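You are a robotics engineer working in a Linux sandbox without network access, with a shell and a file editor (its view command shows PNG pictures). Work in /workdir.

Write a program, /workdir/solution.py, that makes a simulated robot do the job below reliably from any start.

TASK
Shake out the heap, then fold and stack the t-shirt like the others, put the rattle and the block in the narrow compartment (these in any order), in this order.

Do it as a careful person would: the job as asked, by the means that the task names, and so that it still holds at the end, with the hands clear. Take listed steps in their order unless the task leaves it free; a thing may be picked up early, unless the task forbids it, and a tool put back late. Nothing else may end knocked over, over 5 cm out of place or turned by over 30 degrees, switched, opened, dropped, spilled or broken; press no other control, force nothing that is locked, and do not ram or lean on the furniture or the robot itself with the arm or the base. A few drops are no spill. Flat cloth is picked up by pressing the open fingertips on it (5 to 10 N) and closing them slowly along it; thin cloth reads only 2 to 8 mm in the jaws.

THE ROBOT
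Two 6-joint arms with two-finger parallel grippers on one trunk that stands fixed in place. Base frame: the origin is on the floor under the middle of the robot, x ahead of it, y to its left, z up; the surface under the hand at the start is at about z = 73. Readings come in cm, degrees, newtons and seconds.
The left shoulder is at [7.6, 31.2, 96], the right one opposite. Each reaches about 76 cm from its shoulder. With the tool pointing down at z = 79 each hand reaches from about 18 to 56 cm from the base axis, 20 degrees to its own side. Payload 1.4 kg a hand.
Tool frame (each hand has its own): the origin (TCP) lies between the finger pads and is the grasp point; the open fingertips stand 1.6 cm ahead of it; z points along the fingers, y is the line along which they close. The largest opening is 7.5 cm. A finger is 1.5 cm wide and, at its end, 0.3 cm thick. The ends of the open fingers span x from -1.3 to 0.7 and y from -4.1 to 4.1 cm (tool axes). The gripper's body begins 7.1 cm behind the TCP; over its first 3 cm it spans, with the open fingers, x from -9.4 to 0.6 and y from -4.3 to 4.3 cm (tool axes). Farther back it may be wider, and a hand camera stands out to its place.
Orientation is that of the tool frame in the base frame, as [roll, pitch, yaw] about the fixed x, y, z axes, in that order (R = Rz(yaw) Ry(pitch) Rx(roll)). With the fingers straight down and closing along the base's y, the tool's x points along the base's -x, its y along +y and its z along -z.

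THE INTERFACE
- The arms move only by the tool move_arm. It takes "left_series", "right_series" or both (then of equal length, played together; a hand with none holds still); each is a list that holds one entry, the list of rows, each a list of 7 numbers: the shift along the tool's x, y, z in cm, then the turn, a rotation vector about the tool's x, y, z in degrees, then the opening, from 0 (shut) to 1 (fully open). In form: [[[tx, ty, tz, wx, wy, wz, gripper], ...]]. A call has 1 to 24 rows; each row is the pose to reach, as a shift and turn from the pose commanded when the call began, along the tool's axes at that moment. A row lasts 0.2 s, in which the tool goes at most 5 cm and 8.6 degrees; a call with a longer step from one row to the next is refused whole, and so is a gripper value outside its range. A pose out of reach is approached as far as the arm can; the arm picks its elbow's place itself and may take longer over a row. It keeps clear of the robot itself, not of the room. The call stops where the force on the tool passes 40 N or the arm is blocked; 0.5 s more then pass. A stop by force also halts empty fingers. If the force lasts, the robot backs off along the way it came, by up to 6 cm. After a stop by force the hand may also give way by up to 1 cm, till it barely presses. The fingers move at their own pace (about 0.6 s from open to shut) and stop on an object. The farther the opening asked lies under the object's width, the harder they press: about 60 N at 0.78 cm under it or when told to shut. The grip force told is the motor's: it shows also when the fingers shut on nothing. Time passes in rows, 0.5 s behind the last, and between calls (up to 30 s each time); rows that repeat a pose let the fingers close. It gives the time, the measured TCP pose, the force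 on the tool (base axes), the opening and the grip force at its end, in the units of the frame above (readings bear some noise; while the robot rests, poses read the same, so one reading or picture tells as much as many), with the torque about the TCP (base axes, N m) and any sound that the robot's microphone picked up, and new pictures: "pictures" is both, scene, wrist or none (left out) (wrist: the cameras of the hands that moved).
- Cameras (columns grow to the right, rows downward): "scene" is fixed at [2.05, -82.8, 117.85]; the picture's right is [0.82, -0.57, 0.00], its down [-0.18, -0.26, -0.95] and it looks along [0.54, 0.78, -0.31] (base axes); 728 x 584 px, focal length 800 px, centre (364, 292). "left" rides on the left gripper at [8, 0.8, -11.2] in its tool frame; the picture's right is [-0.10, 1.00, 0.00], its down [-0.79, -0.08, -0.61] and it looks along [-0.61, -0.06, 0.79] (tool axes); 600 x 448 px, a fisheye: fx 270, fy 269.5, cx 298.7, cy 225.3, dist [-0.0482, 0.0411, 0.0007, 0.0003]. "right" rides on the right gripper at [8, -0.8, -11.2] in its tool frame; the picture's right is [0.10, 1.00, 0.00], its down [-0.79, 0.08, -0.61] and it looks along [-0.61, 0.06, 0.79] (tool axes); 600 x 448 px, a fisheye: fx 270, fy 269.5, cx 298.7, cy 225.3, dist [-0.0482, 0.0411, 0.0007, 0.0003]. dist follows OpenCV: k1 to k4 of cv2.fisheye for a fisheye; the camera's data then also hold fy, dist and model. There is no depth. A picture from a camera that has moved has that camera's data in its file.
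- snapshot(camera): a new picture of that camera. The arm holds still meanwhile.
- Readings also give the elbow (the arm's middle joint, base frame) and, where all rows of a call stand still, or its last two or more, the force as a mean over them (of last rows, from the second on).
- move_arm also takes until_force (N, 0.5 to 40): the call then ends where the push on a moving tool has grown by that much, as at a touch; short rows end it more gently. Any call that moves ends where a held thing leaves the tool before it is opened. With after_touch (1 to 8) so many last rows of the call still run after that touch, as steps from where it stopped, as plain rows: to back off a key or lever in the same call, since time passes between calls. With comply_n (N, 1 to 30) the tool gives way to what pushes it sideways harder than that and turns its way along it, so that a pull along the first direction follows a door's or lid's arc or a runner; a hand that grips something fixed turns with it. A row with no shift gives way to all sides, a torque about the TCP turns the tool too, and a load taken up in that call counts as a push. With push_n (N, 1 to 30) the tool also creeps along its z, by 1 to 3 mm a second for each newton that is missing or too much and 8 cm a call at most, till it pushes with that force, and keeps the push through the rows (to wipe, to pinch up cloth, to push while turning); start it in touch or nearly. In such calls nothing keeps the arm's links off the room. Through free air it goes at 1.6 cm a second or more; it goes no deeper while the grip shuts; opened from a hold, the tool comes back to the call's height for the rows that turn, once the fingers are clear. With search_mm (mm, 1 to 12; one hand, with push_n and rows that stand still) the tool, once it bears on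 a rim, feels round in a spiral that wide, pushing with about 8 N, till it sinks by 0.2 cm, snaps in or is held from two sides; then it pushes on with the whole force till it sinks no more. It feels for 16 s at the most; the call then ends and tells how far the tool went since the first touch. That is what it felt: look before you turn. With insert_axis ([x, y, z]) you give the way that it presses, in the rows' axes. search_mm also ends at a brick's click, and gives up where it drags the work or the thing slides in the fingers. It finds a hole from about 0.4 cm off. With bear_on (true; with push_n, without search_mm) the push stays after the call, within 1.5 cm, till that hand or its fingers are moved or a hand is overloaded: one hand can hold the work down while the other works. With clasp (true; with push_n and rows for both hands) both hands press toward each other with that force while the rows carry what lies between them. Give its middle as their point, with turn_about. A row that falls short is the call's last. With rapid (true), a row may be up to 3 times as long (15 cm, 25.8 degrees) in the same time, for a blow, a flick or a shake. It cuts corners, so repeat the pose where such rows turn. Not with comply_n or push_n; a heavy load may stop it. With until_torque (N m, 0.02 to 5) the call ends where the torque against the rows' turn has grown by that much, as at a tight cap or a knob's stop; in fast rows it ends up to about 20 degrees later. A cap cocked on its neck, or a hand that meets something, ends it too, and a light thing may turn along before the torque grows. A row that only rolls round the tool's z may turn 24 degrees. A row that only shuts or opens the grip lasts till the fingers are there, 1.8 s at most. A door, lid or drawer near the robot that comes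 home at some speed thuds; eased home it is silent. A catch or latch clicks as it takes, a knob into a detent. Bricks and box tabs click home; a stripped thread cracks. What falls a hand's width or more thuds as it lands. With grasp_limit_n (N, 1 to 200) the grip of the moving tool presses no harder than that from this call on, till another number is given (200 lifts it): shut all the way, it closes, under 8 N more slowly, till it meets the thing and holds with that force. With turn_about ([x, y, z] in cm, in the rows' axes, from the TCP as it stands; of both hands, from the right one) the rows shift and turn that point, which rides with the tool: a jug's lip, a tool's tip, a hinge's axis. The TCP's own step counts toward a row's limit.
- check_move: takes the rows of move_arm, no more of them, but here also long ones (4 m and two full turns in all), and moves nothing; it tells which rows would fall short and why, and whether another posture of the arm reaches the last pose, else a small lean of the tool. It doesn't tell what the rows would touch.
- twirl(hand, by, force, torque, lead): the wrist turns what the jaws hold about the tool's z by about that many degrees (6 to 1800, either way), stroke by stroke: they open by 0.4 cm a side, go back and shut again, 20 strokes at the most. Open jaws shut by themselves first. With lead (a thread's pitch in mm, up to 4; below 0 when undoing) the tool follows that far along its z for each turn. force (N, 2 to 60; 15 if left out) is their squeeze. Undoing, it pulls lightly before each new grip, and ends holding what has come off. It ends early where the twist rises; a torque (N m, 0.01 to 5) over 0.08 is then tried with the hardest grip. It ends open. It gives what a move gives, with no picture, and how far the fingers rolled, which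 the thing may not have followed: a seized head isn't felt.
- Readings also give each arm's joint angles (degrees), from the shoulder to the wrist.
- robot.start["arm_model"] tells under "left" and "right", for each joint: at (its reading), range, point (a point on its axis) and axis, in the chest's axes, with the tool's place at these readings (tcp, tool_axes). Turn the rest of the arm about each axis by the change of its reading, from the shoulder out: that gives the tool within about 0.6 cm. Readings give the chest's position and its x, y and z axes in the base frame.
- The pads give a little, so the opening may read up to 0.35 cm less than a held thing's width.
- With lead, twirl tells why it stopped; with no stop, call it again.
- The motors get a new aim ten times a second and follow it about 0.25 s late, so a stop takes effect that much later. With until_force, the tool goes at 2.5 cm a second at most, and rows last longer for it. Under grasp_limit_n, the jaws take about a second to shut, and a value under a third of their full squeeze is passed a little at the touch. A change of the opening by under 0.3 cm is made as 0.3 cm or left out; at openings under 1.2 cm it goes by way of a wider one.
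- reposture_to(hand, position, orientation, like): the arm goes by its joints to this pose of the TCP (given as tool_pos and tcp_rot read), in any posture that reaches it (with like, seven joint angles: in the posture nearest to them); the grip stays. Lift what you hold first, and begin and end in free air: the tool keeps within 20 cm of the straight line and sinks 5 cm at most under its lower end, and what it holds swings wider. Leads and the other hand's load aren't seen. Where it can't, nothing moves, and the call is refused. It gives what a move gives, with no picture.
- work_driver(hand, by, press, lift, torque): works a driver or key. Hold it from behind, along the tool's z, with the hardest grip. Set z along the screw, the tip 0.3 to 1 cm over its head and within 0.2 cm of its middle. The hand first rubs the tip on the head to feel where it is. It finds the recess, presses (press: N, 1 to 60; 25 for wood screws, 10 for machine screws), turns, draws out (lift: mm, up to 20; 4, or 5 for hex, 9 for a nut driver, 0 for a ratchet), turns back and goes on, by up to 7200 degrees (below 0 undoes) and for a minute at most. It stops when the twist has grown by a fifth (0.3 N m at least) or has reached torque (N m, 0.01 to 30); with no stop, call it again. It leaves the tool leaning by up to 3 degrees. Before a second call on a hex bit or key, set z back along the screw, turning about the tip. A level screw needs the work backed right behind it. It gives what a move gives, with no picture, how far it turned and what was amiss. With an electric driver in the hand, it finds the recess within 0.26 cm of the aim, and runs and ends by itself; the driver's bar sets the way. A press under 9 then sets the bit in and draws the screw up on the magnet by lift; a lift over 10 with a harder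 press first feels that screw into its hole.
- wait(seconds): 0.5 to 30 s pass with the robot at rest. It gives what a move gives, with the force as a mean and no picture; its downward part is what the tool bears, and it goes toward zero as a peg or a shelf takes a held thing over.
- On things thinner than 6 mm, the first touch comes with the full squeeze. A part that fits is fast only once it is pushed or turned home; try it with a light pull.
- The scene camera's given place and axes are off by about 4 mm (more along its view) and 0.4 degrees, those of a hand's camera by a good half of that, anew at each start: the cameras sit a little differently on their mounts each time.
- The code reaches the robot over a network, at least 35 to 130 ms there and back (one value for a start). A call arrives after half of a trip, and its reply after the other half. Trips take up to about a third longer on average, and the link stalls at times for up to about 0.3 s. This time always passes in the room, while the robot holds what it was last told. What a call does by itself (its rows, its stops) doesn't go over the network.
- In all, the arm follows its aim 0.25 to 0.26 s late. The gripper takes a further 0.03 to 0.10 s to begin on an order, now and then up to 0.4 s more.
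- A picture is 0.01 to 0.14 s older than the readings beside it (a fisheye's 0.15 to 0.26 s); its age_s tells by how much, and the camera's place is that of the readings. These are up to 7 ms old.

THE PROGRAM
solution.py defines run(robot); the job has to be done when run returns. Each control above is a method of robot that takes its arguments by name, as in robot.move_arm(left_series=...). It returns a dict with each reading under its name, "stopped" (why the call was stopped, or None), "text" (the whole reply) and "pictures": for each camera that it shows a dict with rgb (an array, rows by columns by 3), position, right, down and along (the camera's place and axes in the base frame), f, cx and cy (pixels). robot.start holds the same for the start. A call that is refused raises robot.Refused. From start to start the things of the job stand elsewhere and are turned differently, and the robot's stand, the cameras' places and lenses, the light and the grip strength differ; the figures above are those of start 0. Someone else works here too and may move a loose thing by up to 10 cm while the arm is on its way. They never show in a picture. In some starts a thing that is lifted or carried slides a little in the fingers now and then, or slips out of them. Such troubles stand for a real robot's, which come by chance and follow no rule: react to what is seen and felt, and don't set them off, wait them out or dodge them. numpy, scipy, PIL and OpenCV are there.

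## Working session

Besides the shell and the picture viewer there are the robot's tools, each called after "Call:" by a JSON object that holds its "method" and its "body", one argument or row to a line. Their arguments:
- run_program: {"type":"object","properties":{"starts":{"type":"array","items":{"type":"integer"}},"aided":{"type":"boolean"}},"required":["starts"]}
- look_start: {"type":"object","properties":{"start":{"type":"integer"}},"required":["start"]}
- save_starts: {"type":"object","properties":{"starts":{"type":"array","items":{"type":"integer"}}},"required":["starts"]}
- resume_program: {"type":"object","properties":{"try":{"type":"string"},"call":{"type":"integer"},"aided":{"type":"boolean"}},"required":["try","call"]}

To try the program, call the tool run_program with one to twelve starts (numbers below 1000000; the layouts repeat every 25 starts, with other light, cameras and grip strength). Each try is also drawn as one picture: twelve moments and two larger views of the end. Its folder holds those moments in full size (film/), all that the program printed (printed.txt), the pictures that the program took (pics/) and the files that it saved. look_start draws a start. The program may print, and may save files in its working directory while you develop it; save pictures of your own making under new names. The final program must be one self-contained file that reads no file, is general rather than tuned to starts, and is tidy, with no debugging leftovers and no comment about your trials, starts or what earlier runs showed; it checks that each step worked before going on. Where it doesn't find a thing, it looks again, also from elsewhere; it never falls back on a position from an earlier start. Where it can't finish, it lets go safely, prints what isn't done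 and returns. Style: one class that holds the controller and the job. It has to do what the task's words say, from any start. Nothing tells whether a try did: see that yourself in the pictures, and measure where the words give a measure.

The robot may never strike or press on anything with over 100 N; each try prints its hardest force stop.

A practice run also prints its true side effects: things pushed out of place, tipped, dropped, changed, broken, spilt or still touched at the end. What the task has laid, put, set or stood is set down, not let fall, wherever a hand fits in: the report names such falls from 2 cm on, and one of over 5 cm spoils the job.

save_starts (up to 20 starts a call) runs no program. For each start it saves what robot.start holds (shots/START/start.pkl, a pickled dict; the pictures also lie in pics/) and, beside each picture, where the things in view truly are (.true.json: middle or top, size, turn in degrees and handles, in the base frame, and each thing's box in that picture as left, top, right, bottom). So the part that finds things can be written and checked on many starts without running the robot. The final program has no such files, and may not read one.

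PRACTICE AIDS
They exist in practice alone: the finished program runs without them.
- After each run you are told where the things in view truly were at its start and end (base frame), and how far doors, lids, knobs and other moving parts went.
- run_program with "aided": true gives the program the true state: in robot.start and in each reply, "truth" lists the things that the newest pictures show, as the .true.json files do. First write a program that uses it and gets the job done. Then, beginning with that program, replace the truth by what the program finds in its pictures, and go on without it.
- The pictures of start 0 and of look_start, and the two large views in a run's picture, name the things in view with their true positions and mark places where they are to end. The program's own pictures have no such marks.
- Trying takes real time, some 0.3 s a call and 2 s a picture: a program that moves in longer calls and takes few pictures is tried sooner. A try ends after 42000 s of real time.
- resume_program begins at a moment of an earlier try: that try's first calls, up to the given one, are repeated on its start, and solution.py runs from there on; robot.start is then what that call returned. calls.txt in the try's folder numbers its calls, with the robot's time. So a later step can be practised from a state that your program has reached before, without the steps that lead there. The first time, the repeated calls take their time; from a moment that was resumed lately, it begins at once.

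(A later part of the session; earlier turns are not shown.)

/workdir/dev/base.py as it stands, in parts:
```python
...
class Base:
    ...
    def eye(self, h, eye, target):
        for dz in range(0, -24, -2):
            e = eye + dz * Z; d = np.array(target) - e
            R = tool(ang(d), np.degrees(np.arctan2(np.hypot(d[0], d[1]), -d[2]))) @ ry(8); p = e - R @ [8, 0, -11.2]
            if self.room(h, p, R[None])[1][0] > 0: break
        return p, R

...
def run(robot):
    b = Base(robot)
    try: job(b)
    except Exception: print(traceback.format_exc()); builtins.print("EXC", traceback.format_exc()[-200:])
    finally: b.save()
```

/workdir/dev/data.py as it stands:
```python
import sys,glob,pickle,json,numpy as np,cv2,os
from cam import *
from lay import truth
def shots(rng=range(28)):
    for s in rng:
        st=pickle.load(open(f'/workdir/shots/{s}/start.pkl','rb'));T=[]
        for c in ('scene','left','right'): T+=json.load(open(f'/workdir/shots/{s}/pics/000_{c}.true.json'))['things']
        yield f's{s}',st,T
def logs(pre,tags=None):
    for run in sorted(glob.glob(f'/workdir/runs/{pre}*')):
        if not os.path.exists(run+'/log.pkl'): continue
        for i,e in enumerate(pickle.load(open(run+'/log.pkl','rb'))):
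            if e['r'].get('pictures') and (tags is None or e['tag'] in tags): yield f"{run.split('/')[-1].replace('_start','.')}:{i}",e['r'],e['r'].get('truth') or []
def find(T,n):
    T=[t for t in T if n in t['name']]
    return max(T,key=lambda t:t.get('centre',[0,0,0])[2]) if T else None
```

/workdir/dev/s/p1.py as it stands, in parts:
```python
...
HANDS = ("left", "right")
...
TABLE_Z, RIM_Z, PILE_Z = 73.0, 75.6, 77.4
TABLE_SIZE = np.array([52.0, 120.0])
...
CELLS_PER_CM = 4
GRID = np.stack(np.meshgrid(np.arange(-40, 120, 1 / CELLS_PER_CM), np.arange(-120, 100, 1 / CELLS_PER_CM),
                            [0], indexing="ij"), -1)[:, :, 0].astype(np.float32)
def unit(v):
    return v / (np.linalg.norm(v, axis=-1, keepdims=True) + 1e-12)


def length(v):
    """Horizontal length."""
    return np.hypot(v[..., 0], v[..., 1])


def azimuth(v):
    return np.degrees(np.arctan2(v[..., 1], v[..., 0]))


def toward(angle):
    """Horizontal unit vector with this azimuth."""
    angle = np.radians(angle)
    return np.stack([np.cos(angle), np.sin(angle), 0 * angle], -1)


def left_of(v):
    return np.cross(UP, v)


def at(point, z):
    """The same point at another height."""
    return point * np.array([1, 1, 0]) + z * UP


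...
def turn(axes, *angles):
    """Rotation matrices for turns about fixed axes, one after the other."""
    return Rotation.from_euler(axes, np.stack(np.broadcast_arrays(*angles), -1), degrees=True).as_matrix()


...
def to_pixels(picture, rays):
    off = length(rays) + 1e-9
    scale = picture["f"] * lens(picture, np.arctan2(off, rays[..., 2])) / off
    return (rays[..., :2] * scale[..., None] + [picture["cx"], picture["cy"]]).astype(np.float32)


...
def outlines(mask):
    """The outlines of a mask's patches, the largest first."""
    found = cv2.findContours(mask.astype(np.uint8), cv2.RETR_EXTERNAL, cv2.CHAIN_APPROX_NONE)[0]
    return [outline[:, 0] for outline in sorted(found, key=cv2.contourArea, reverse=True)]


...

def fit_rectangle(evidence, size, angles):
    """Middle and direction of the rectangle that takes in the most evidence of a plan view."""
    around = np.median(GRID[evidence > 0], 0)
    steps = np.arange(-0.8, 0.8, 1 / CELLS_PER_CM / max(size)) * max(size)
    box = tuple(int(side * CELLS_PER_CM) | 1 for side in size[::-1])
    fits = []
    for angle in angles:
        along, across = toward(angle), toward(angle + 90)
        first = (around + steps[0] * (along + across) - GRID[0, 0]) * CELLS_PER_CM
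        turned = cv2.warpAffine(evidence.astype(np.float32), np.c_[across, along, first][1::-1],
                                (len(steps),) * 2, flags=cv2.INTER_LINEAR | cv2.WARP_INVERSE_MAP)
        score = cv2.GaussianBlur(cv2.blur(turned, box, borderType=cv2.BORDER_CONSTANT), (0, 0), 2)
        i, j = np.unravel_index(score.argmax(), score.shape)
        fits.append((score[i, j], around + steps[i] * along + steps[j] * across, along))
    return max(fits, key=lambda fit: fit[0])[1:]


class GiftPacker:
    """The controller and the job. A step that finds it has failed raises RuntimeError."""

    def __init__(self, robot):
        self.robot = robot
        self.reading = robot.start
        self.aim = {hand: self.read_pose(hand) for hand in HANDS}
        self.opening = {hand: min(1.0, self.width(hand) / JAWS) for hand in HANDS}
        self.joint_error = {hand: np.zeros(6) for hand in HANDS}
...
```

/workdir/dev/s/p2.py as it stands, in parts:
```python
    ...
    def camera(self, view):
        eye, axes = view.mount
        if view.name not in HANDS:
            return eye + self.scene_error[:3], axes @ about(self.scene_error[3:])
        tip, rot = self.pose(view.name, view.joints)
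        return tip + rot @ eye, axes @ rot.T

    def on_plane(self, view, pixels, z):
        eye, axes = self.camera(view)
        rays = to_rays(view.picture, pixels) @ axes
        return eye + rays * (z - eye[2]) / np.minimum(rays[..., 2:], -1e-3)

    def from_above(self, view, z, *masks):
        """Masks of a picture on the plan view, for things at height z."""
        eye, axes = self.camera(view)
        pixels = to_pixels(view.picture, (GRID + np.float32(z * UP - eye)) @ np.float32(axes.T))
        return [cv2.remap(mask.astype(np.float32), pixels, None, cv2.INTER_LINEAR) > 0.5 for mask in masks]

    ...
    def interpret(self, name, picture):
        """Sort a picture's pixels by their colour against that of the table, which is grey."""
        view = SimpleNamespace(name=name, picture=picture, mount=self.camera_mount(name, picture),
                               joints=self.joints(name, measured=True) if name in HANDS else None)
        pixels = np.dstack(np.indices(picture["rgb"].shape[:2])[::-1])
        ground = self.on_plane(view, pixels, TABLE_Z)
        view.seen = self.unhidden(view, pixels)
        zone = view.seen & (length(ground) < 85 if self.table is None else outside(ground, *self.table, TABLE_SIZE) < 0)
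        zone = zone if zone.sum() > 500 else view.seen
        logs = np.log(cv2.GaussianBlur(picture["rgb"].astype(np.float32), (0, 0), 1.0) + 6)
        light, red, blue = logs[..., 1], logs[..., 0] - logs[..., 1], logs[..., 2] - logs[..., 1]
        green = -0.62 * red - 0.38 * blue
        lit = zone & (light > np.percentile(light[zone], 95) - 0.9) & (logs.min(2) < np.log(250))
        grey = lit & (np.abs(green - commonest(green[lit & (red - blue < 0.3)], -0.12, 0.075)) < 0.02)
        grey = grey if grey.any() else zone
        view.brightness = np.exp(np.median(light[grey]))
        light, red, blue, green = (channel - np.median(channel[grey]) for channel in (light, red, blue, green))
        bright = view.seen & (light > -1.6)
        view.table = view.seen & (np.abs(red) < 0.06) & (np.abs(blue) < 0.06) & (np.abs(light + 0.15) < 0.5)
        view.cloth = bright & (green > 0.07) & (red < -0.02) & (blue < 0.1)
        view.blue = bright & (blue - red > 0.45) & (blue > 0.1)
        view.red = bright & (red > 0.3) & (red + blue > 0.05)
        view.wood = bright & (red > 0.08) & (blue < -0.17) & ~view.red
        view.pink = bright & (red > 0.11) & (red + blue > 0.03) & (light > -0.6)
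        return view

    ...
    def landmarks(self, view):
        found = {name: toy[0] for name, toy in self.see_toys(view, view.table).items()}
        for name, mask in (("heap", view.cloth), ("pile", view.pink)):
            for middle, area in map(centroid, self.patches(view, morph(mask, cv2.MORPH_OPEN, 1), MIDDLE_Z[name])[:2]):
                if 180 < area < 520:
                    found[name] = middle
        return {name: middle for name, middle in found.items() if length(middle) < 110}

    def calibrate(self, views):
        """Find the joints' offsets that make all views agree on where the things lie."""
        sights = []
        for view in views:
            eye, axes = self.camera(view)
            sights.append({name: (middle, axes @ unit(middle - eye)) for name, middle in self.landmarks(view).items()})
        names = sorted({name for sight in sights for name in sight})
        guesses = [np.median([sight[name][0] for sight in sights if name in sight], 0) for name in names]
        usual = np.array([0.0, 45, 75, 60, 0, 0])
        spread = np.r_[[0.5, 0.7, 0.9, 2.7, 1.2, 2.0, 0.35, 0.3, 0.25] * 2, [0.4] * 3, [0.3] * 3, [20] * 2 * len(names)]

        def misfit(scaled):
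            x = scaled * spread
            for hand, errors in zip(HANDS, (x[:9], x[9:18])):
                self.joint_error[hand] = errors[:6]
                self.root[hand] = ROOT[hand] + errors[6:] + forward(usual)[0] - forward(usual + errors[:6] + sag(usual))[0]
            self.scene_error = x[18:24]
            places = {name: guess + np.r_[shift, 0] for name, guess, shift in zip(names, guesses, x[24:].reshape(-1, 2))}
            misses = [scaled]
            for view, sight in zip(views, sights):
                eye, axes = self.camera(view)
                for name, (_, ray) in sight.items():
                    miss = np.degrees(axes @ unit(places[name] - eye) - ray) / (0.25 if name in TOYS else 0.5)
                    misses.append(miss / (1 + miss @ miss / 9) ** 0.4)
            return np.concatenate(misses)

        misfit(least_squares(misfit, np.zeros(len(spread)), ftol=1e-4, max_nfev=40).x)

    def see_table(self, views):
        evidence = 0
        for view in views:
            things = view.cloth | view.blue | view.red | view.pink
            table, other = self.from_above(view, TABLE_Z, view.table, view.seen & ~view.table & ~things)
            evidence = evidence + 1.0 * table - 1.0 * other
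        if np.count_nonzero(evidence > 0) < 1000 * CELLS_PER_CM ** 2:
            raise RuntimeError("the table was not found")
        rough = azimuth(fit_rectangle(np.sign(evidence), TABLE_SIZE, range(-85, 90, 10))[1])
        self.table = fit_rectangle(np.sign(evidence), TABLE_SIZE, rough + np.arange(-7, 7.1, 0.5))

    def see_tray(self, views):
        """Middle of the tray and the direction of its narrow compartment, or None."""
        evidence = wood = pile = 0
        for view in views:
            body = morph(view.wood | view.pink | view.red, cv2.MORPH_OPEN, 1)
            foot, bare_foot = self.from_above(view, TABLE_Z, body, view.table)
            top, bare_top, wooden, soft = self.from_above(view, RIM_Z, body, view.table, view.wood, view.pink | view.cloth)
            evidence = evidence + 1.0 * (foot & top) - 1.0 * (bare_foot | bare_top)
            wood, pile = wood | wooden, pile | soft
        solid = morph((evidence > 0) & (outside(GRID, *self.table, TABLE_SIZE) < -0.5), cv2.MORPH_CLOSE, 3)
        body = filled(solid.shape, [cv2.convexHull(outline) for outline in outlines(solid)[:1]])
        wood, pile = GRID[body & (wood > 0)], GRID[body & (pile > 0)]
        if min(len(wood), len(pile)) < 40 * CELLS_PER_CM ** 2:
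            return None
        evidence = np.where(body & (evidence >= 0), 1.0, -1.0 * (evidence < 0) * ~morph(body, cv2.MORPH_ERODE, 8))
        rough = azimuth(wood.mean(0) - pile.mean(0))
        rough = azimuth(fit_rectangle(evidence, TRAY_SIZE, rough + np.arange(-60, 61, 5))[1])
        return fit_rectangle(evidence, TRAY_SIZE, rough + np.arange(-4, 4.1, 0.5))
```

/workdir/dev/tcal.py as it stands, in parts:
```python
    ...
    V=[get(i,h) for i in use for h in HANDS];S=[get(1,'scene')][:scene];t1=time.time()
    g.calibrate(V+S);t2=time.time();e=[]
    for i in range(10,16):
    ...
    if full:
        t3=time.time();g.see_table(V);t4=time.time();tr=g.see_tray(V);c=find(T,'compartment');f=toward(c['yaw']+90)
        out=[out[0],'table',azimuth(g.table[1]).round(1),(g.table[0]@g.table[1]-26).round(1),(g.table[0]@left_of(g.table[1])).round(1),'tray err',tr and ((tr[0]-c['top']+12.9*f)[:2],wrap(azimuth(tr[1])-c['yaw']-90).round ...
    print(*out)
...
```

```bash
cd /workdir/dev; python lay.py | tail -25 | cut -c1-170
```

```text
0 heap [44.4  3.1] a -0 [('rattle', [42.5, 17.4], None), ('block', [57.9, 27.3], None), ('wooden gift tr', [49.5, -29.9], None)]
1 heap [53.4 -0.4] a 15 [('rattle', [51.9, 24.1], None), ('block', [43.0, 34.8], None), ('wooden gift tr', [55.4, -34.1], None)]
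2 heap [ 39.7 -12.9] a -12 [('rattle', [43.2, 22.1], None), ('block', [32.3, 22.9], None), ('wooden gift tr', [37.5, -53.3], None)]
3 heap [ 30.7 -10.5] a -6 [('rattle', [40.9, 24.5], None), ('block', [29.3, 21.2], None), ('wooden gift tr', [42.2, -44.8], None), ('light switch r', [68.6, 32.0], None)]
4 heap [ 35.3 -29.7] a -24 [('rattle', [70.5, -25.7], None), ('block', [71.0, 4.5], None), ('wooden gift tr', [18.1, -55.6], None)]
5 heap [ 48.  -10.4] a 9 [('rattle', [55.7, 19.2], None), ('block', [40.2, 23.2], None)]
6 heap [ 41.  -31.5] a -45 [('rattle', [58.0, 2.8], None), ('block', [43.2, -11.3], None), ('wooden gift tr', [16.5, -51.3], None)]
7 heap [41.3 -3.2] a -0 [('rattle', [31.7, 32.6], None), ('block', [43.2, 16.3], None), ('wooden gift tr', [48.9, -35.0], None)]
8 heap [ 33.4 -42.1] a -19 [('rattle', [57.6, -0.3], None), ('block', [55.5, -15.6], None), ('wooden gift tr', [15.8, -60.2], None)]
9 heap [49.6 -5.7] a -54 [('rattle', [67.6, 14.9], None), ('block', [51.2, 21.8], None), ('wooden gift tr', [21.5, -37.5], None)]
10 heap [ 42.3 -37.8] a -42 [('rattle', [62.8, -11.0], None), ('block', [44.6, -7.8], None), ('wooden gift tr', [21.9, -63.3], None)]
11 heap [39.4 13.1] a 20 [('rattle', [31.0, 39.5], None), ('block', [54.8, 29.7], None), ('wooden gift tr', [45.5, -27.2], None)]
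12 heap [47.9 -0.1] a 7 [('rattle', [51.4, 37.2], None), ('block', [38.1, 42.5], None), ('wooden gift tr', [53.1, -33.7], None)]
13 heap [ 39.8 -33.7] a -24 [('rattle', [62.1, -0.6], None), ('block', [46.8, -15.6], None), ('wooden gift tr', [26.2, -51.0], None)]
14 heap [35.7 -5. ] a 14 [('rattle', [34.6, 18.8], None), ('block', [28.6, 33.3], None), ('wooden gift tr', [45.1, -44.0], None), ('light switch r', [68.6, 42.0], None)]
15 heap [ 34.4 -34.5] a -17 [('rattle', [63.1, -6.3], None), ('block', [51.4, 4.5], None), ('wooden gift tr', [9.4, -66.7], None)]
16 heap [ 44.7 -28.9] a 12 [('rattle', [40.7, -4.9], None), ('block', [51.2, 15.9], None)]
17 heap [48.4  0.1] a -7 [('rattle', [36.8, 30.0], None), ('block', [41.2, 45.6], None), ('wooden gift tr', [53.6, -38.2], None)]
18 heap [47.2 10. ] a -13 [('rattle', [49.8, 37.0], None), ('block', [31.7, 39.4], None), ('wooden gift tr', [58.2, -20.5], None)]
19 heap [ 36.6 -39.6] a -42 [('rattle', [66.1, -15.3], None), ('block', [41.0, -12.0], None), ('wooden gift tr', [10.2, -67.8], None)]
20 heap [ 42.9 -33.2] a -42 [('rattle', [58.5, -16.2], None), ('block', [53.3, 7.6], None), ('wooden gift tr', [17.5, -56.9], None)]
21 heap [ 34.6 -14.1] a -13 [('rattle', [48.5, 19.7], None), ('block', [58.2, 29.9], None), ('wooden gift tr', [37.5, -53.3], None)]
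22 heap [47.1 -4.9] a -7 [('rattle', [40.8, 39.3], None), ('block', [38.9, 22.0], None)]
23 heap [47.5 10.5] a 24 [('rattle', [48.3, 32.0], None), ('block', [33.2, 46.7], None), ('wooden gift tr', [52.8, -29.8], None)]
24 heap [36.6 13.3] a -2 [('rattle', [57.3, 55.4], None), ('block', [26.6, 52.6], None), ('wooden gift tr', [41.0, -21.3], None)]
```

View /tmp/v.png

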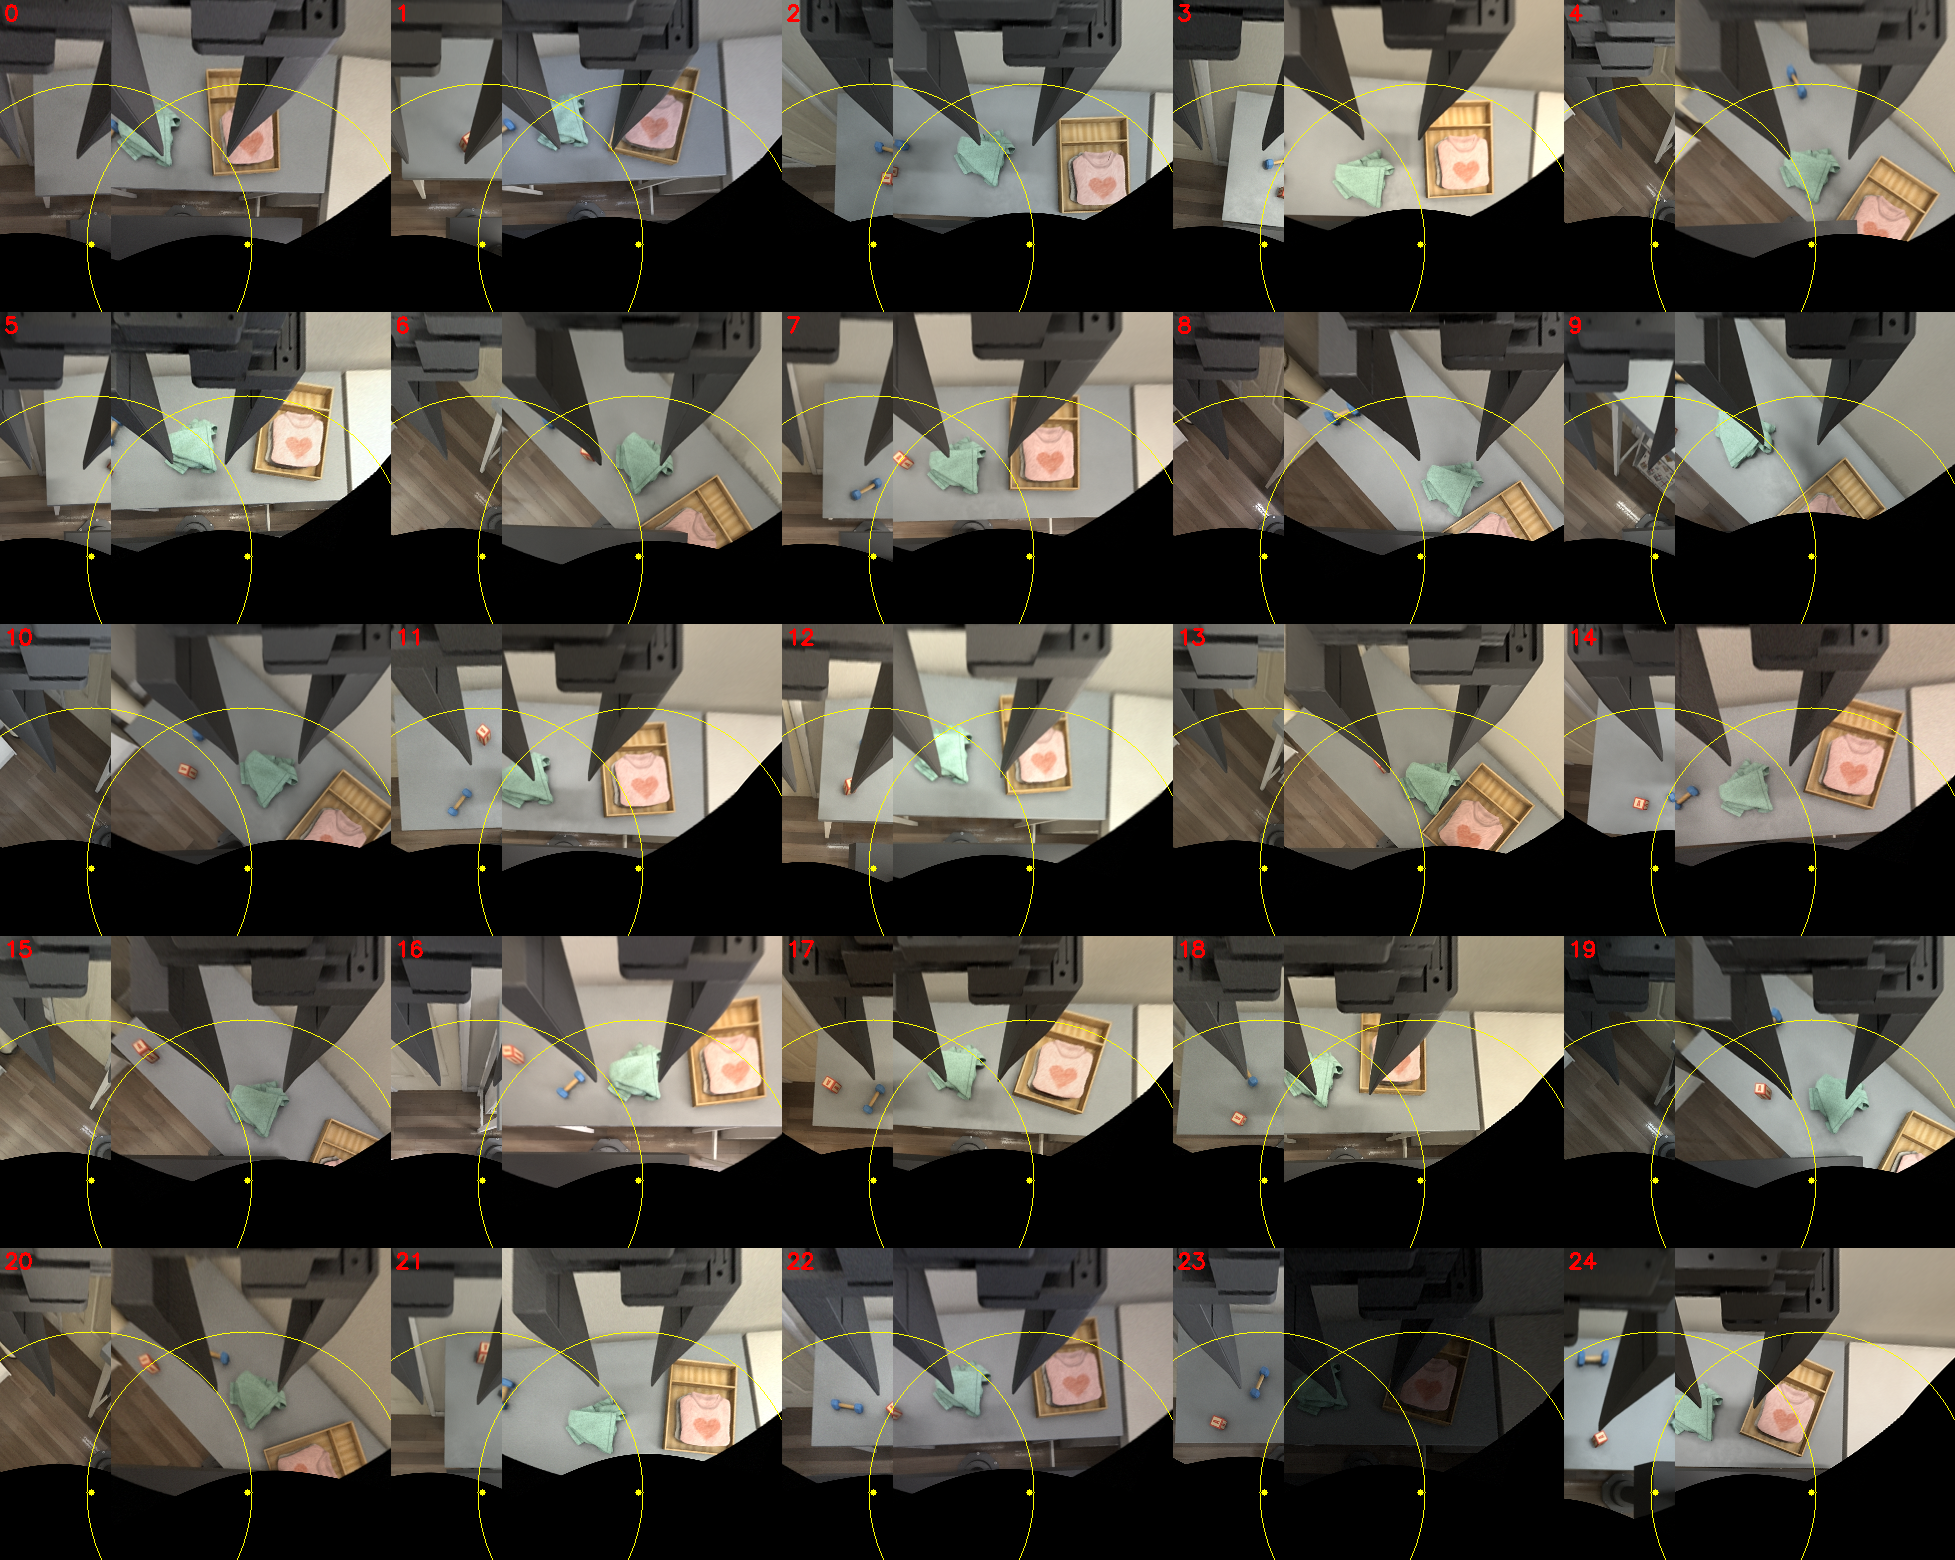

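```bash
cd /workdir/dev; cat > ttab.py <<'E'
import sys,time,pickle,glob,os,numpy as np
exec(open('s/p1.py').read()+open('s/p2.py').read())
np.set_printoptions(precision=1,suppress=True,linewidth=200,legacy='1.25')
if not os.path.exists('/tmp/sv.pkl'):
    pickle.dump({run.split('start')[1]:[e['r'] for e in pickle.load(open(run+'/log.pkl','rb'))[:4]] for run in sorted(glob.glob('/workdir/runs/019*'))},open('/tmp/sv.pkl','wb'))
D=pickle.load(open('/tmp/sv.pkl','rb'));rows=[]
for s in sys.argv[1].split(','):
    L=D[s];g=GiftPacker(SimpleNamespace(start=L[0]));row=[]
    for i in (1,2,3):
        for h in HANDS:
            g.reading=L[i];v=g.interpret(h,L[i]['pictures'][h]);im=v.picture['rgb'].copy()
            im[v.table]=im[v.table]*.6+[0,0,100];im[~v.seen]//=2
            row.append(cv2.resize(im,(320,240),interpolation=cv2.INTER_AREA))
    rows.append(np.hstack(row))
cv2.imwrite('/tmp/v.png',np.vstack(rows)[...,::-1])
E
python ttab.py 0,1,4,9,16,24
```

```text
(no output)
```

View /tmp/v.png

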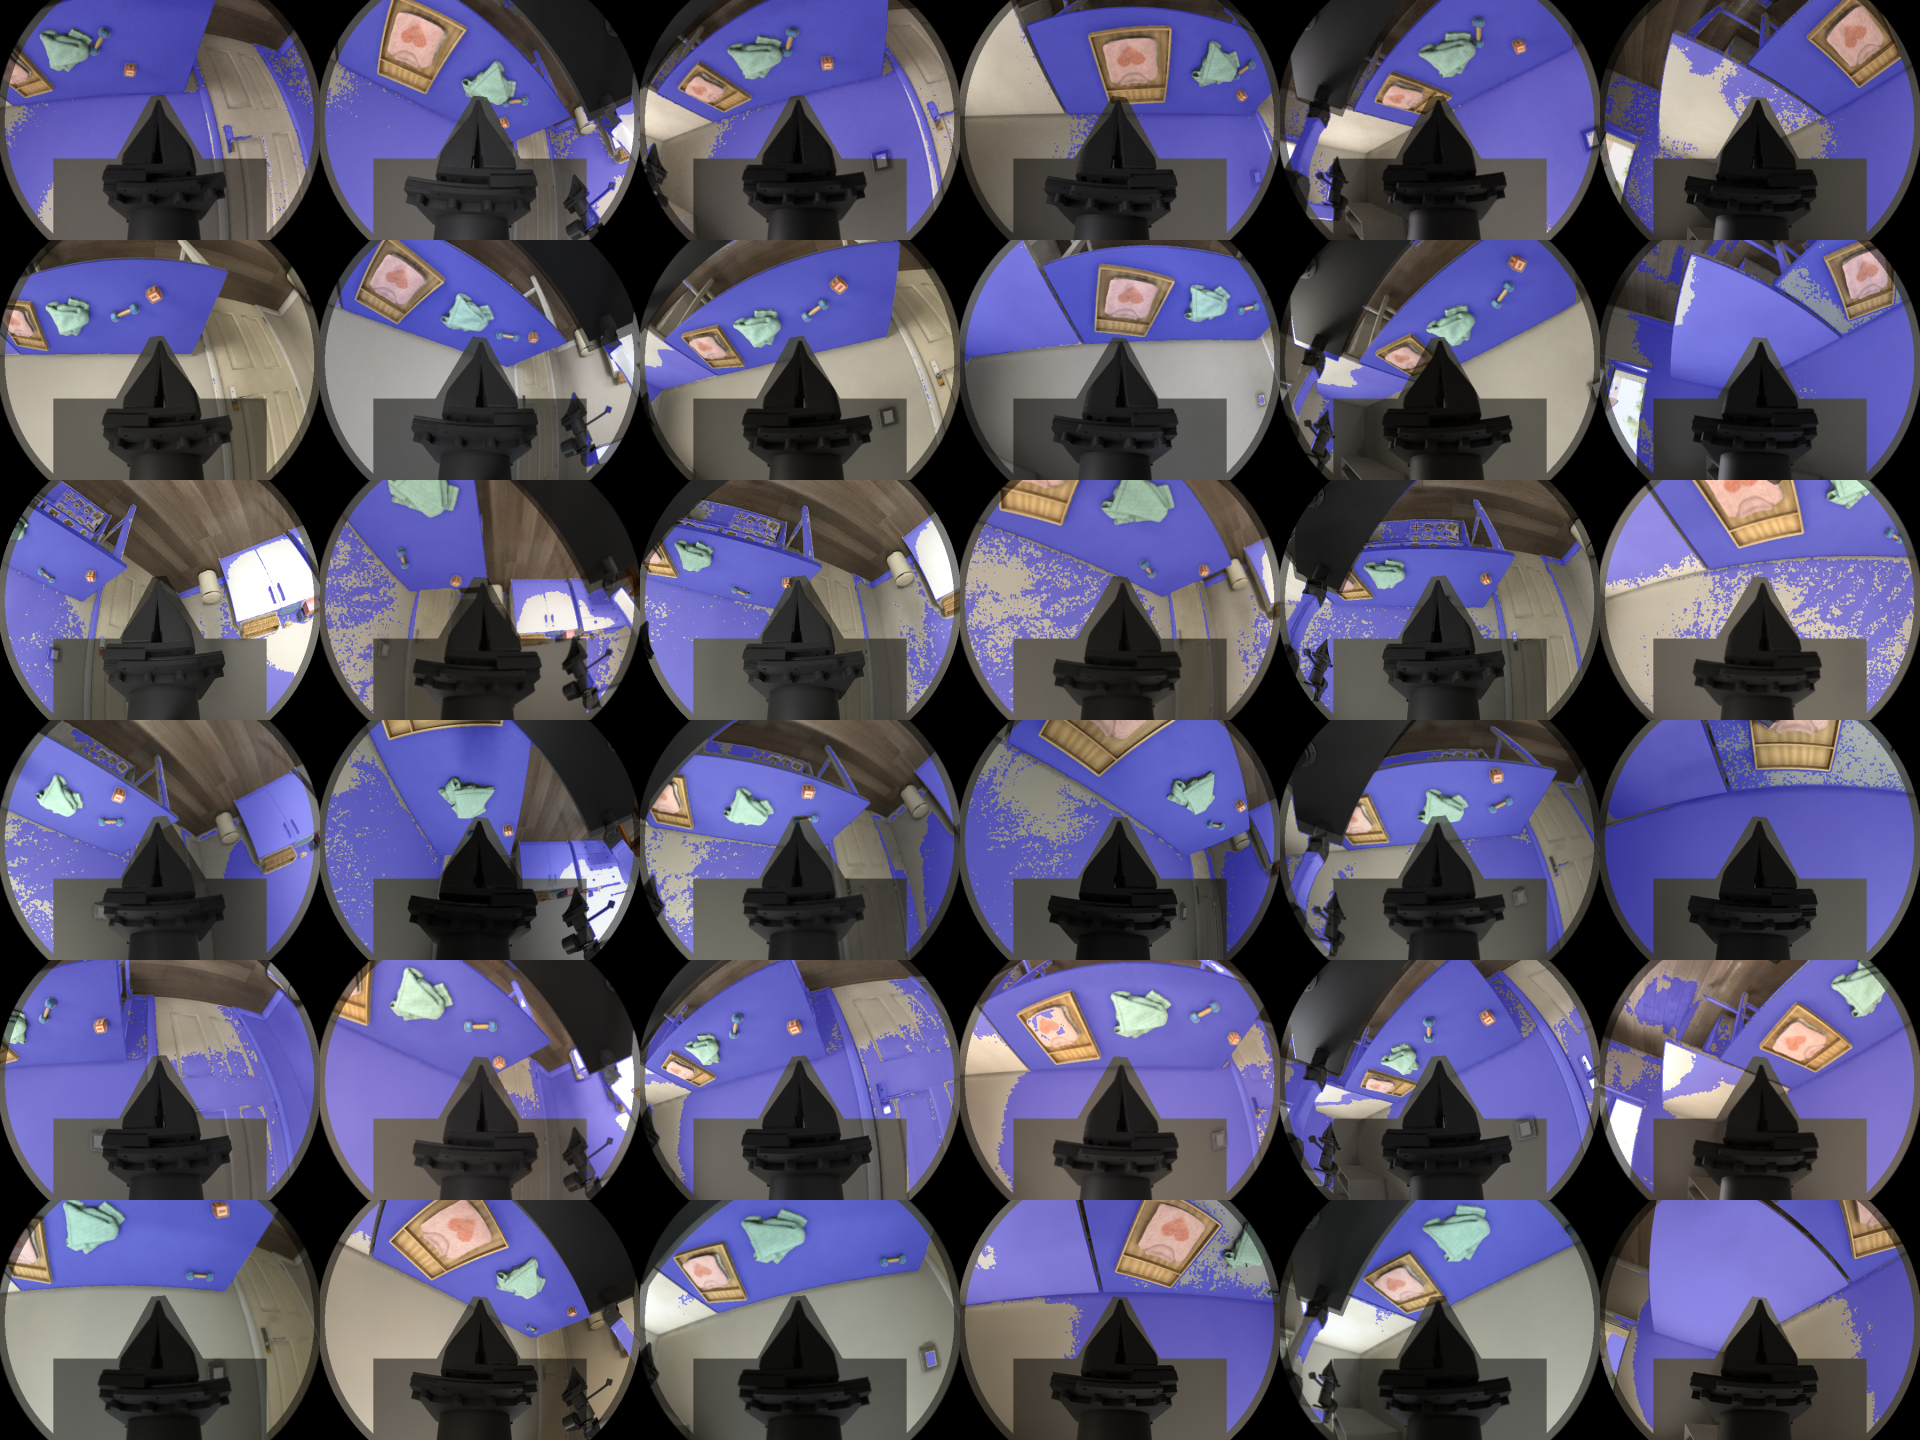

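```bash
cd /workdir/dev; python - <<'E'
import re
p=open('s/p1.py').read()
a=p.index('def fit_rectangle');b=p.index('class GiftPacker')
p=p[:a]+'''def fit_rectangle(evidence, size, around, angles):
    """Middle and direction of the rectangle, near a point, across whose edges evidence falls off most."""
    steps = np.arange(-0.85 * max(size), 0.85 * max(size), 1 / CELLS_PER_CM)
    near = np.hypot(steps, steps[:, None]) < 0.3 * max(size)
    fits = []
    for angle in angles:
        along, across = toward(angle), toward(angle + 90)
        first = (around + steps[0] * (along + across) - GRID[0, 0]) * CELLS_PER_CM
        turned = cv2.warpAffine(evidence.astype(np.float32), np.c_[across, along, first][1::-1],
                                (len(steps),) * 2, flags=cv2.INTER_LINEAR | cv2.WARP_INVERSE_MAP)
        inner, exact, outer = (cv2.boxFilter(turned, -1, [int(side * CELLS_PER_CM) | 1 for side in size[::-1] + more],
                                             normalize=False, borderType=cv2.BORDER_CONSTANT) for more in (-6, 0, 6))
        score = cv2.GaussianBlur(2.05 * exact - inner - outer, (0, 0), 2) * near
        i, j = np.unravel_index(score.argmax(), score.shape)
        fits.append((score[i, j], at(around, 0) + steps[i] * along + steps[j] * across, along))
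    return max(fits, key=lambda fit: fit[0])[1:]


'''+p[b:]
open('s/p1.py','w').write(p)
p=open('s/p2.py').read()
p=p.replace('(length(ground) < 85 if','(length(ground) < 72 if')
p=p.replace('''        grey = grey if grey.any() else zone
''','''        grey = grey & (red - blue < np.percentile((red - blue)[grey], 15) + 0.06) if grey.any() else zone
''')
p=p.replace('''view.table = view.seen & (np.abs(red) < 0.06) & (np.abs(blue) < 0.06) & (np.abs(light + 0.15) < 0.5)''','''view.table = view.seen & (np.abs(red) < 0.06) & (np.abs(blue) < 0.06) & (np.abs(light + 0.15) < 0.5)
        view.warm = red - blue > 0.035''')
a=p.index('    def see_table');b=p.index('    def see_tray')
p=p[:a]+'''    def see_table(self, views, around):
        """Middle of the table and the direction of the wall behind it."""
        top = seen = 0
        for view in views:
            masks = self.from_above(view, TABLE_Z, view.table & ~view.warm | view.cloth | view.blue, view.seen)
            top, seen = top + masks[0], seen + masks[1]
        evidence = (2 * top - seen) / np.maximum(seen, 1.5)
        rough = azimuth(fit_rectangle(evidence, TABLE_SIZE, around, range(-84, 85, 4))[1])
        return fit_rectangle(evidence, TABLE_SIZE, around, rough + np.arange(-3, 3.1, 0.5))

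'''+p[b:]
p=p.replace('TRAY_SIZE, rough +','TRAY_SIZE, GRID[body].mean(0), rough +')
p=p.replace('''        misfit(least_squares(misfit, np.zeros(len(spread)), ftol=1e-4, max_nfev=40).x)
''','''        misfit(least_squares(misfit, np.zeros(len(spread)), ftol=1e-4, max_nfev=40).x)
        return dict(zip(names, guesses))
''')
open('s/p2.py','w').write(p)
p=open('tcal.py').read()
p=p.replace('g.calibrate(V+S)','M=g.calibrate(V+S)').replace('g.see_table(V)',"g.table=g.see_table(V,M['heap'])")
p=p.replace("(g.table[0]@left_of(g.table[1])).round(1)","((g.table[0]-M['heap'])@left_of(g.table[1])).round(1)")
open('tcal.py','w').write(p)
E
python tcal.py "[1,2,3]" 1 f;python tcal.py "[1,2,4,5,6]" 1 f
```

```text
_start0 table -0.5 25.4 -10.8 tray err (array([-0.2, -0.7]), -0.1) t [1.4 0.3 2.5 0.8 0.5]
_start1 table -0.5 30.5 1.0 tray err (array([-0.5, -0.6]), -0.7) t [1.3 0.3 2.4 0.8 0.5]
start10 table -45.0 29.6 -4.0 tray err (array([-0.6, -0.4]), -0.1) t [1.5 0.3 2.7 0.9 0.4]
start16 table -0.5 25.5 -7.5 tray err (array([-0.3, -0.7]), -0.4) t [1.4 0.3 2.6 0.9 0.6]
start19 table -45.0 26.1 0.0 tray err (array([-0.2, -1. ]), -1.2) t [1.6 0.3 2.7 0.8 0.4]
start24 table -0.5 14.9 -0.8 tray err (array([-0.2, -0.3]), 0.6) t [1.4 0.2 2.6 0.8 0.5]
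start25 table 0.0 26.3 -10.2 tray err (array([ 0.7, -0.5]), 0.0) t [1.4 0.3 2.2 0.7 0.5]
_start3 table 0.0 14.9 -8.8 tray err (array([-0.8, -0.3]), 0.3) t [1.5 0.4 2.4 0.8 0.5]
_start4 table -45.0 30.6 -0.3 tray err (array([ 0.1, -0.8]), 0.0) t [1.4 0.3 2.6 0.9 0.6]
_start6 table -45.0 24.6 -2.0 tray err (array([-0.1,  0.1]), -0.5) t [1.5 0.4 2.7 0.9 0.5]
_start8 table -45.5 25.3 -2.5 tray err (array([-0.3, -0.3]), -0.7) t [1.4 0.3 2.5 0.8 0.6]
_start9 table -44.5 16.1 -11.2 tray err (array([ 0.3, -0.6]), -0.7) t [1.6 0.3 2.2 0.7 0.5]
[0.62, 1.05, 1.54]
_start0 table 0.0 25.7 -11.0 tray err (array([ 0.3, -0.6]), 0.2) t [2.  0.4 2.4 0.8 0.8]
_start1 table 0.0 30.7 1.5 tray err (array([-0.2, -0.1]), -0.1) t [2.1 0.5 2.6 1.1 0.8]
start10 table -44.0 29.8 -4.5 tray err (array([ 0.1, -0.3]), 1.4) t [2.1 0.5 2.6 0.9 0.8]
start16 table -0.5 25.8 -7.0 tray err (array([-0. , -0.1]), 0.1) t [1.9 0.5 2.8 0.9 0.8]
start19 table -45.0 26.0 1.0 tray err (array([ 0.6, -1.2]), -0.7) t [2.2 0.5 2.7 1.3 0.9]
start24 table 0.0 15.7 -1.8 tray err (array([-0.1, -0.8]), 0.7) t [2.4 0.4 2.6 1.  1.1]
start25 table 0.5 25.7 -9.3 tray err (array([ 0.4, -0.1]), 0.1) t [2.3 0.4 2.6 1.  0.8]
_start3 table 0.0 15.7 -9.0 tray err (array([-0.3,  0. ]), -0.7) t [2.4 0.4 2.5 1.  0.8]
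_start4 table -45.5 29.9 -2.5 tray err (array([ 0.3, -0.3]), -0.3) t [2.3 0.6 2.6 1.  0.7]
_start6 table -44.0 24.8 -4.5 tray err (array([ 0.5, -0.4]), 0.5) t [2.1 0.5 2.7 0.9 0.7]
_start8 table -45.5 25.2 -2.3 tray err (array([-0.1, -0.8]), 0.0) t [2.1 0.4 2.6 0.9 0.7]
_start9 table -44.0 16.4 -12.0 tray err (array([ 0.3, -1.5]), -0.4) t [2.2 0.5 2.8 0.8 0.7]
[0.41, 0.94, 1.23]
```

```bash
cd /workdir/dev; cat > theap.py <<'E'
import sys,time,pickle,glob,numpy as np
exec(open('s/p1.py').read()+open('s/p2.py').read())
from data import find
np.set_printoptions(precision=1,suppress=True,linewidth=200,legacy='1.25')
ims=[]
for run in sorted(glob.glob('/workdir/runs/019*'))[::]:
    L=pickle.load(open(run+'/log.pkl','rb'));T=sum((e['r'].get('truth') or [] for e in L),[]);g=GiftPacker(SimpleNamespace(start=L[0]['r']))
    def get(i,c): g.reading=L[i]['r'];return g.interpret(c,L[i]['r']['pictures'][c])
    V=[get(i,h) for i in range(1,12) for h in HANDS];M=g.calibrate(V)
    s=find(T,'green');c=np.array(s['centre']);a=azimuth(np.array(s['neck'])-c)+23
    v=min((v for v in V if 'heap' in g.landmarks(v)),key=lambda v:length(g.camera(v)[0]-c)/(g.camera(v)[0][2]-73))
    X=g.on_plane(v,outlines(v.cloth)[0],74);D=length(X[:,None]-X);i,j=np.unravel_index(D.argmax(),D.shape)
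    A,S=sorted([X[i],X[j]],key=lambda p:-p@toward(a+90));d=unit(A-S);n=left_of(d)
    R=turn('z',a);k=14;u=(np.arange(480)-240)/k
    W=at(c,74)+(-u[:,None,None])*R[:,0]+(-u[None,:,None])*R[:,1];eye,ax=g.camera(v)
    im=cv2.remap(v.picture['rgb'],to_pixels(v.picture,(W-eye)@ax.T),None,cv2.INTER_CUBIC)
    px=lambda p:(int(240-k*(p-c)@R[:,1]),int(240-k*(p-c)@R[:,0]))
    for p,az,w,col in ((A+2.4*n,azimuth(d)+22,.45,(255,0,0)),(S+2.1*d,azimuth(d)+67,.6,(255,0,0)),(c+R@[-4.8,9.6,0],a+130,.45,(0,0,255)),(c+R@[4,-9.3,0],a+175,.6,(0,0,255))):
        cv2.line(im,px(p-toward(az)*w*3.75),px(p+toward(az)*w*3.75),col,2)
    cv2.putText(im,run[-7:]+' %.1f %.2f'%(D.max(),length(eye-c)/(eye[2]-73)),(3,20),0,.7,(255,0,0),2);ims.append(im)
cv2.imwrite('/tmp/v.png',np.vstack([np.hstack(ims[i:i+4]) for i in (0,4,8)])[...,::-1])
E
python theap.py
```

```text
Traceback (most recent call last):
  File "/workdir/dev/theap.py", line 19, in <module>
    cv2.line(im,px(p-toward(az)*w*3.75),px(p+toward(az)*w*3.75),col,2)
                ~~^^^^^^^^^^^^^^^^^^^^^
  File "/workdir/dev/theap.py", line 17, in <lambda>
    px=lambda p:(int(240-k*(p-c)@R[:,1]),int(240-k*(p-c)@R[:,0]))
                         ~~~~~~~^~~~~~~
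ValueError: matmul: Input operand 1 has a mismatch in its core dimension 0, with gufunc signature (n?,k),(k,m?)->(n?,m?) (size 1 is different from 3)
```

View /tmp/v.png

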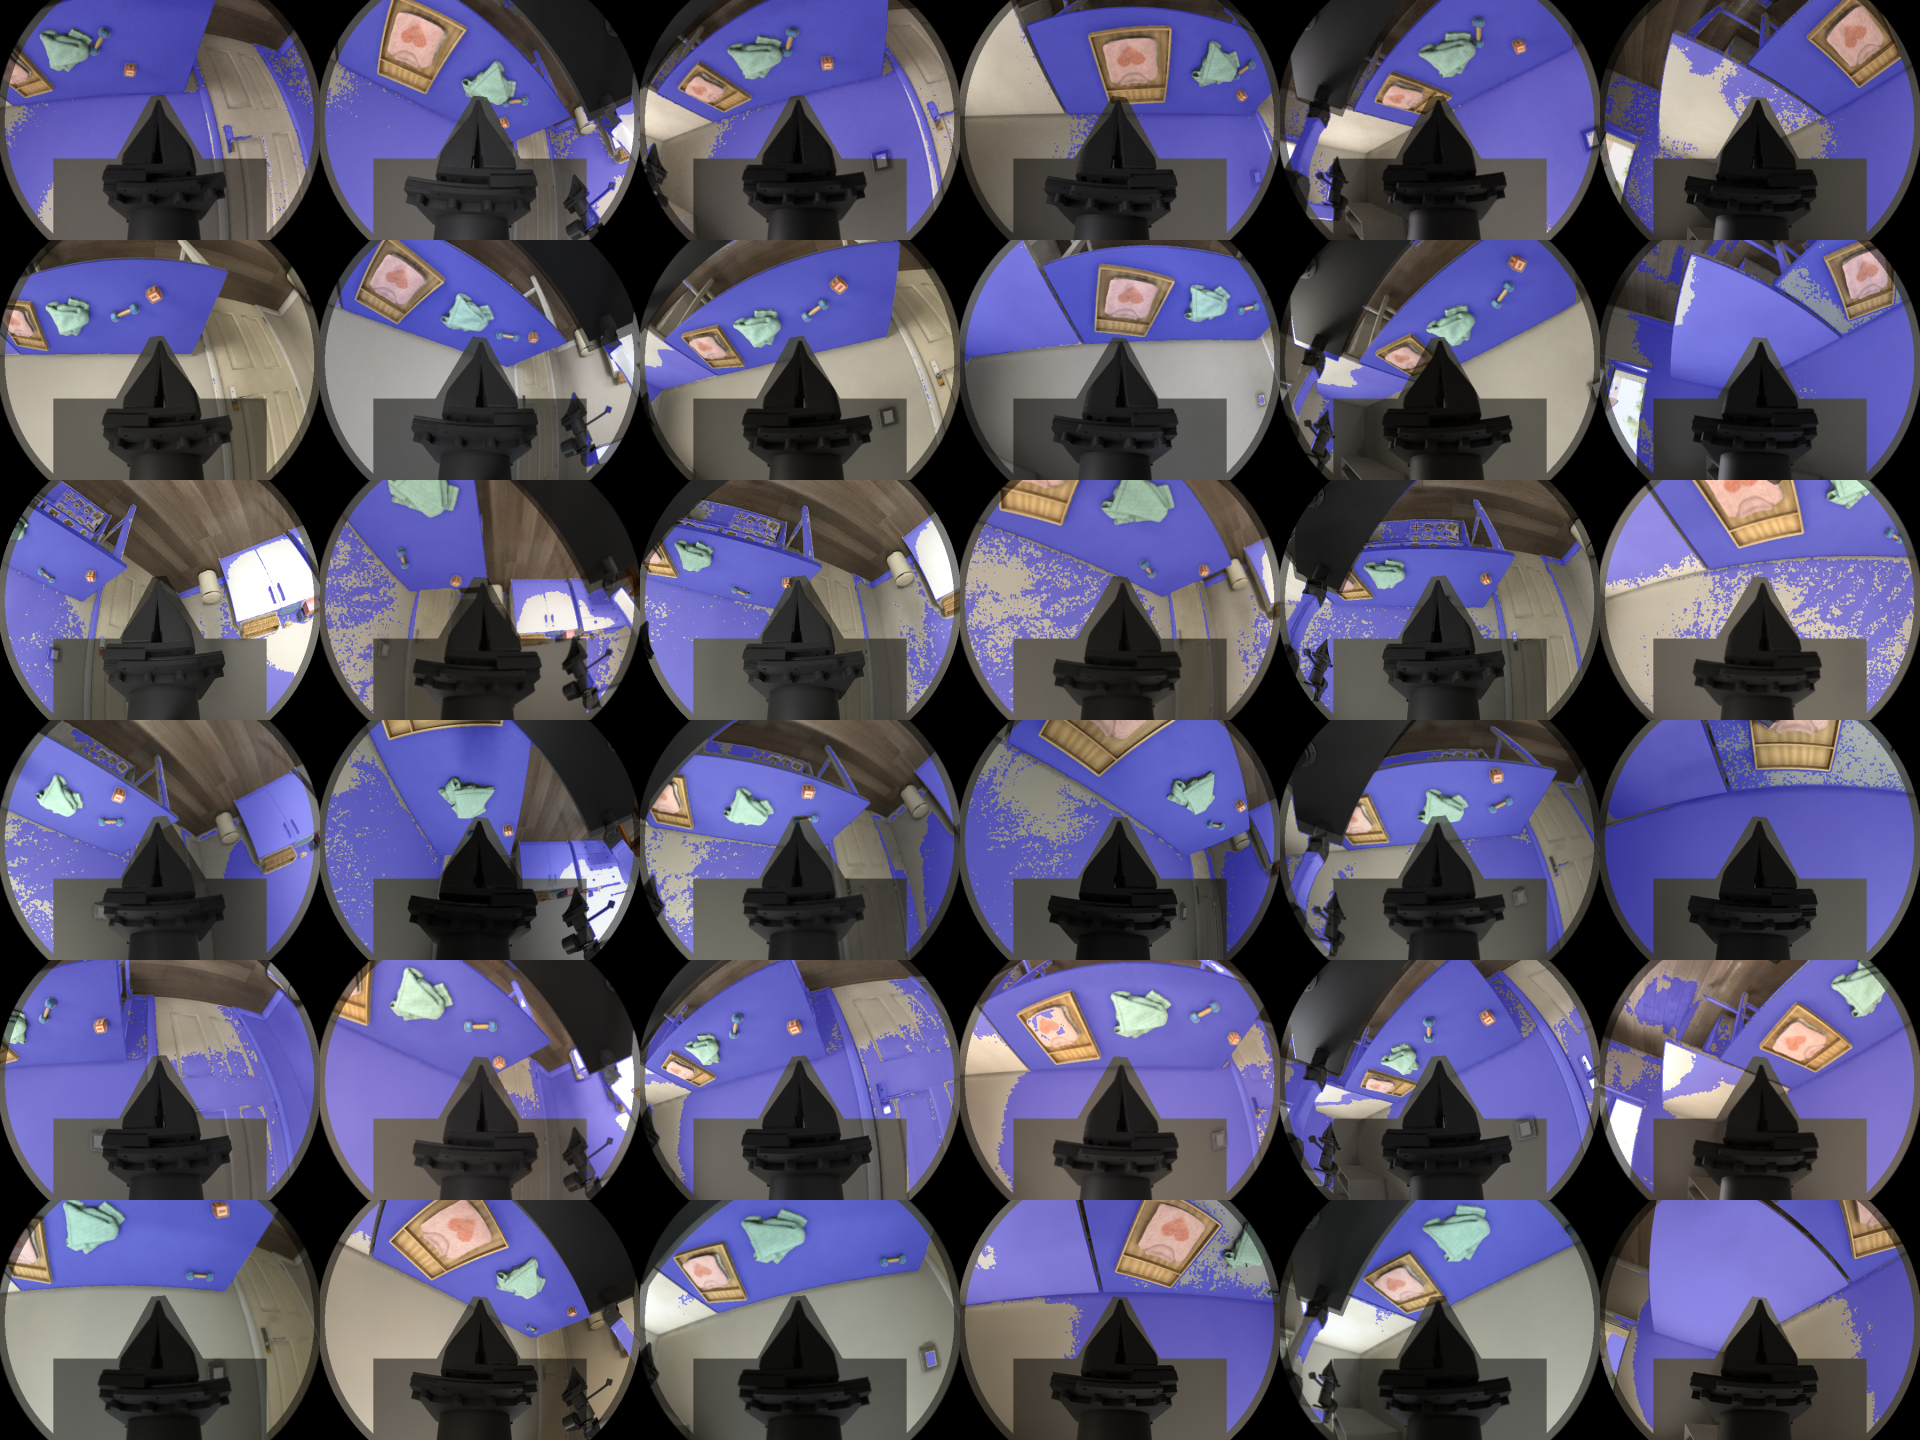

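```bash
cd /workdir/dev; python - <<'E'
p=open('s/p1.py').read()
p=p.replace('''    return Rotation.from_euler(axes, np.stack(np.broadcast_arrays(*angles), -1), degrees=True).as_matrix()
''','''    angles = np.stack(np.broadcast_arrays(*angles), -1)
    turns = Rotation.from_euler(axes, angles.reshape(-1, len(axes)), degrees=True)
    return turns.as_matrix().reshape(*angles.shape[:-1], 3, 3)
''')
open('s/p1.py','w').write(p)
E
python theap.py && echo ok
```

```text
ok
```

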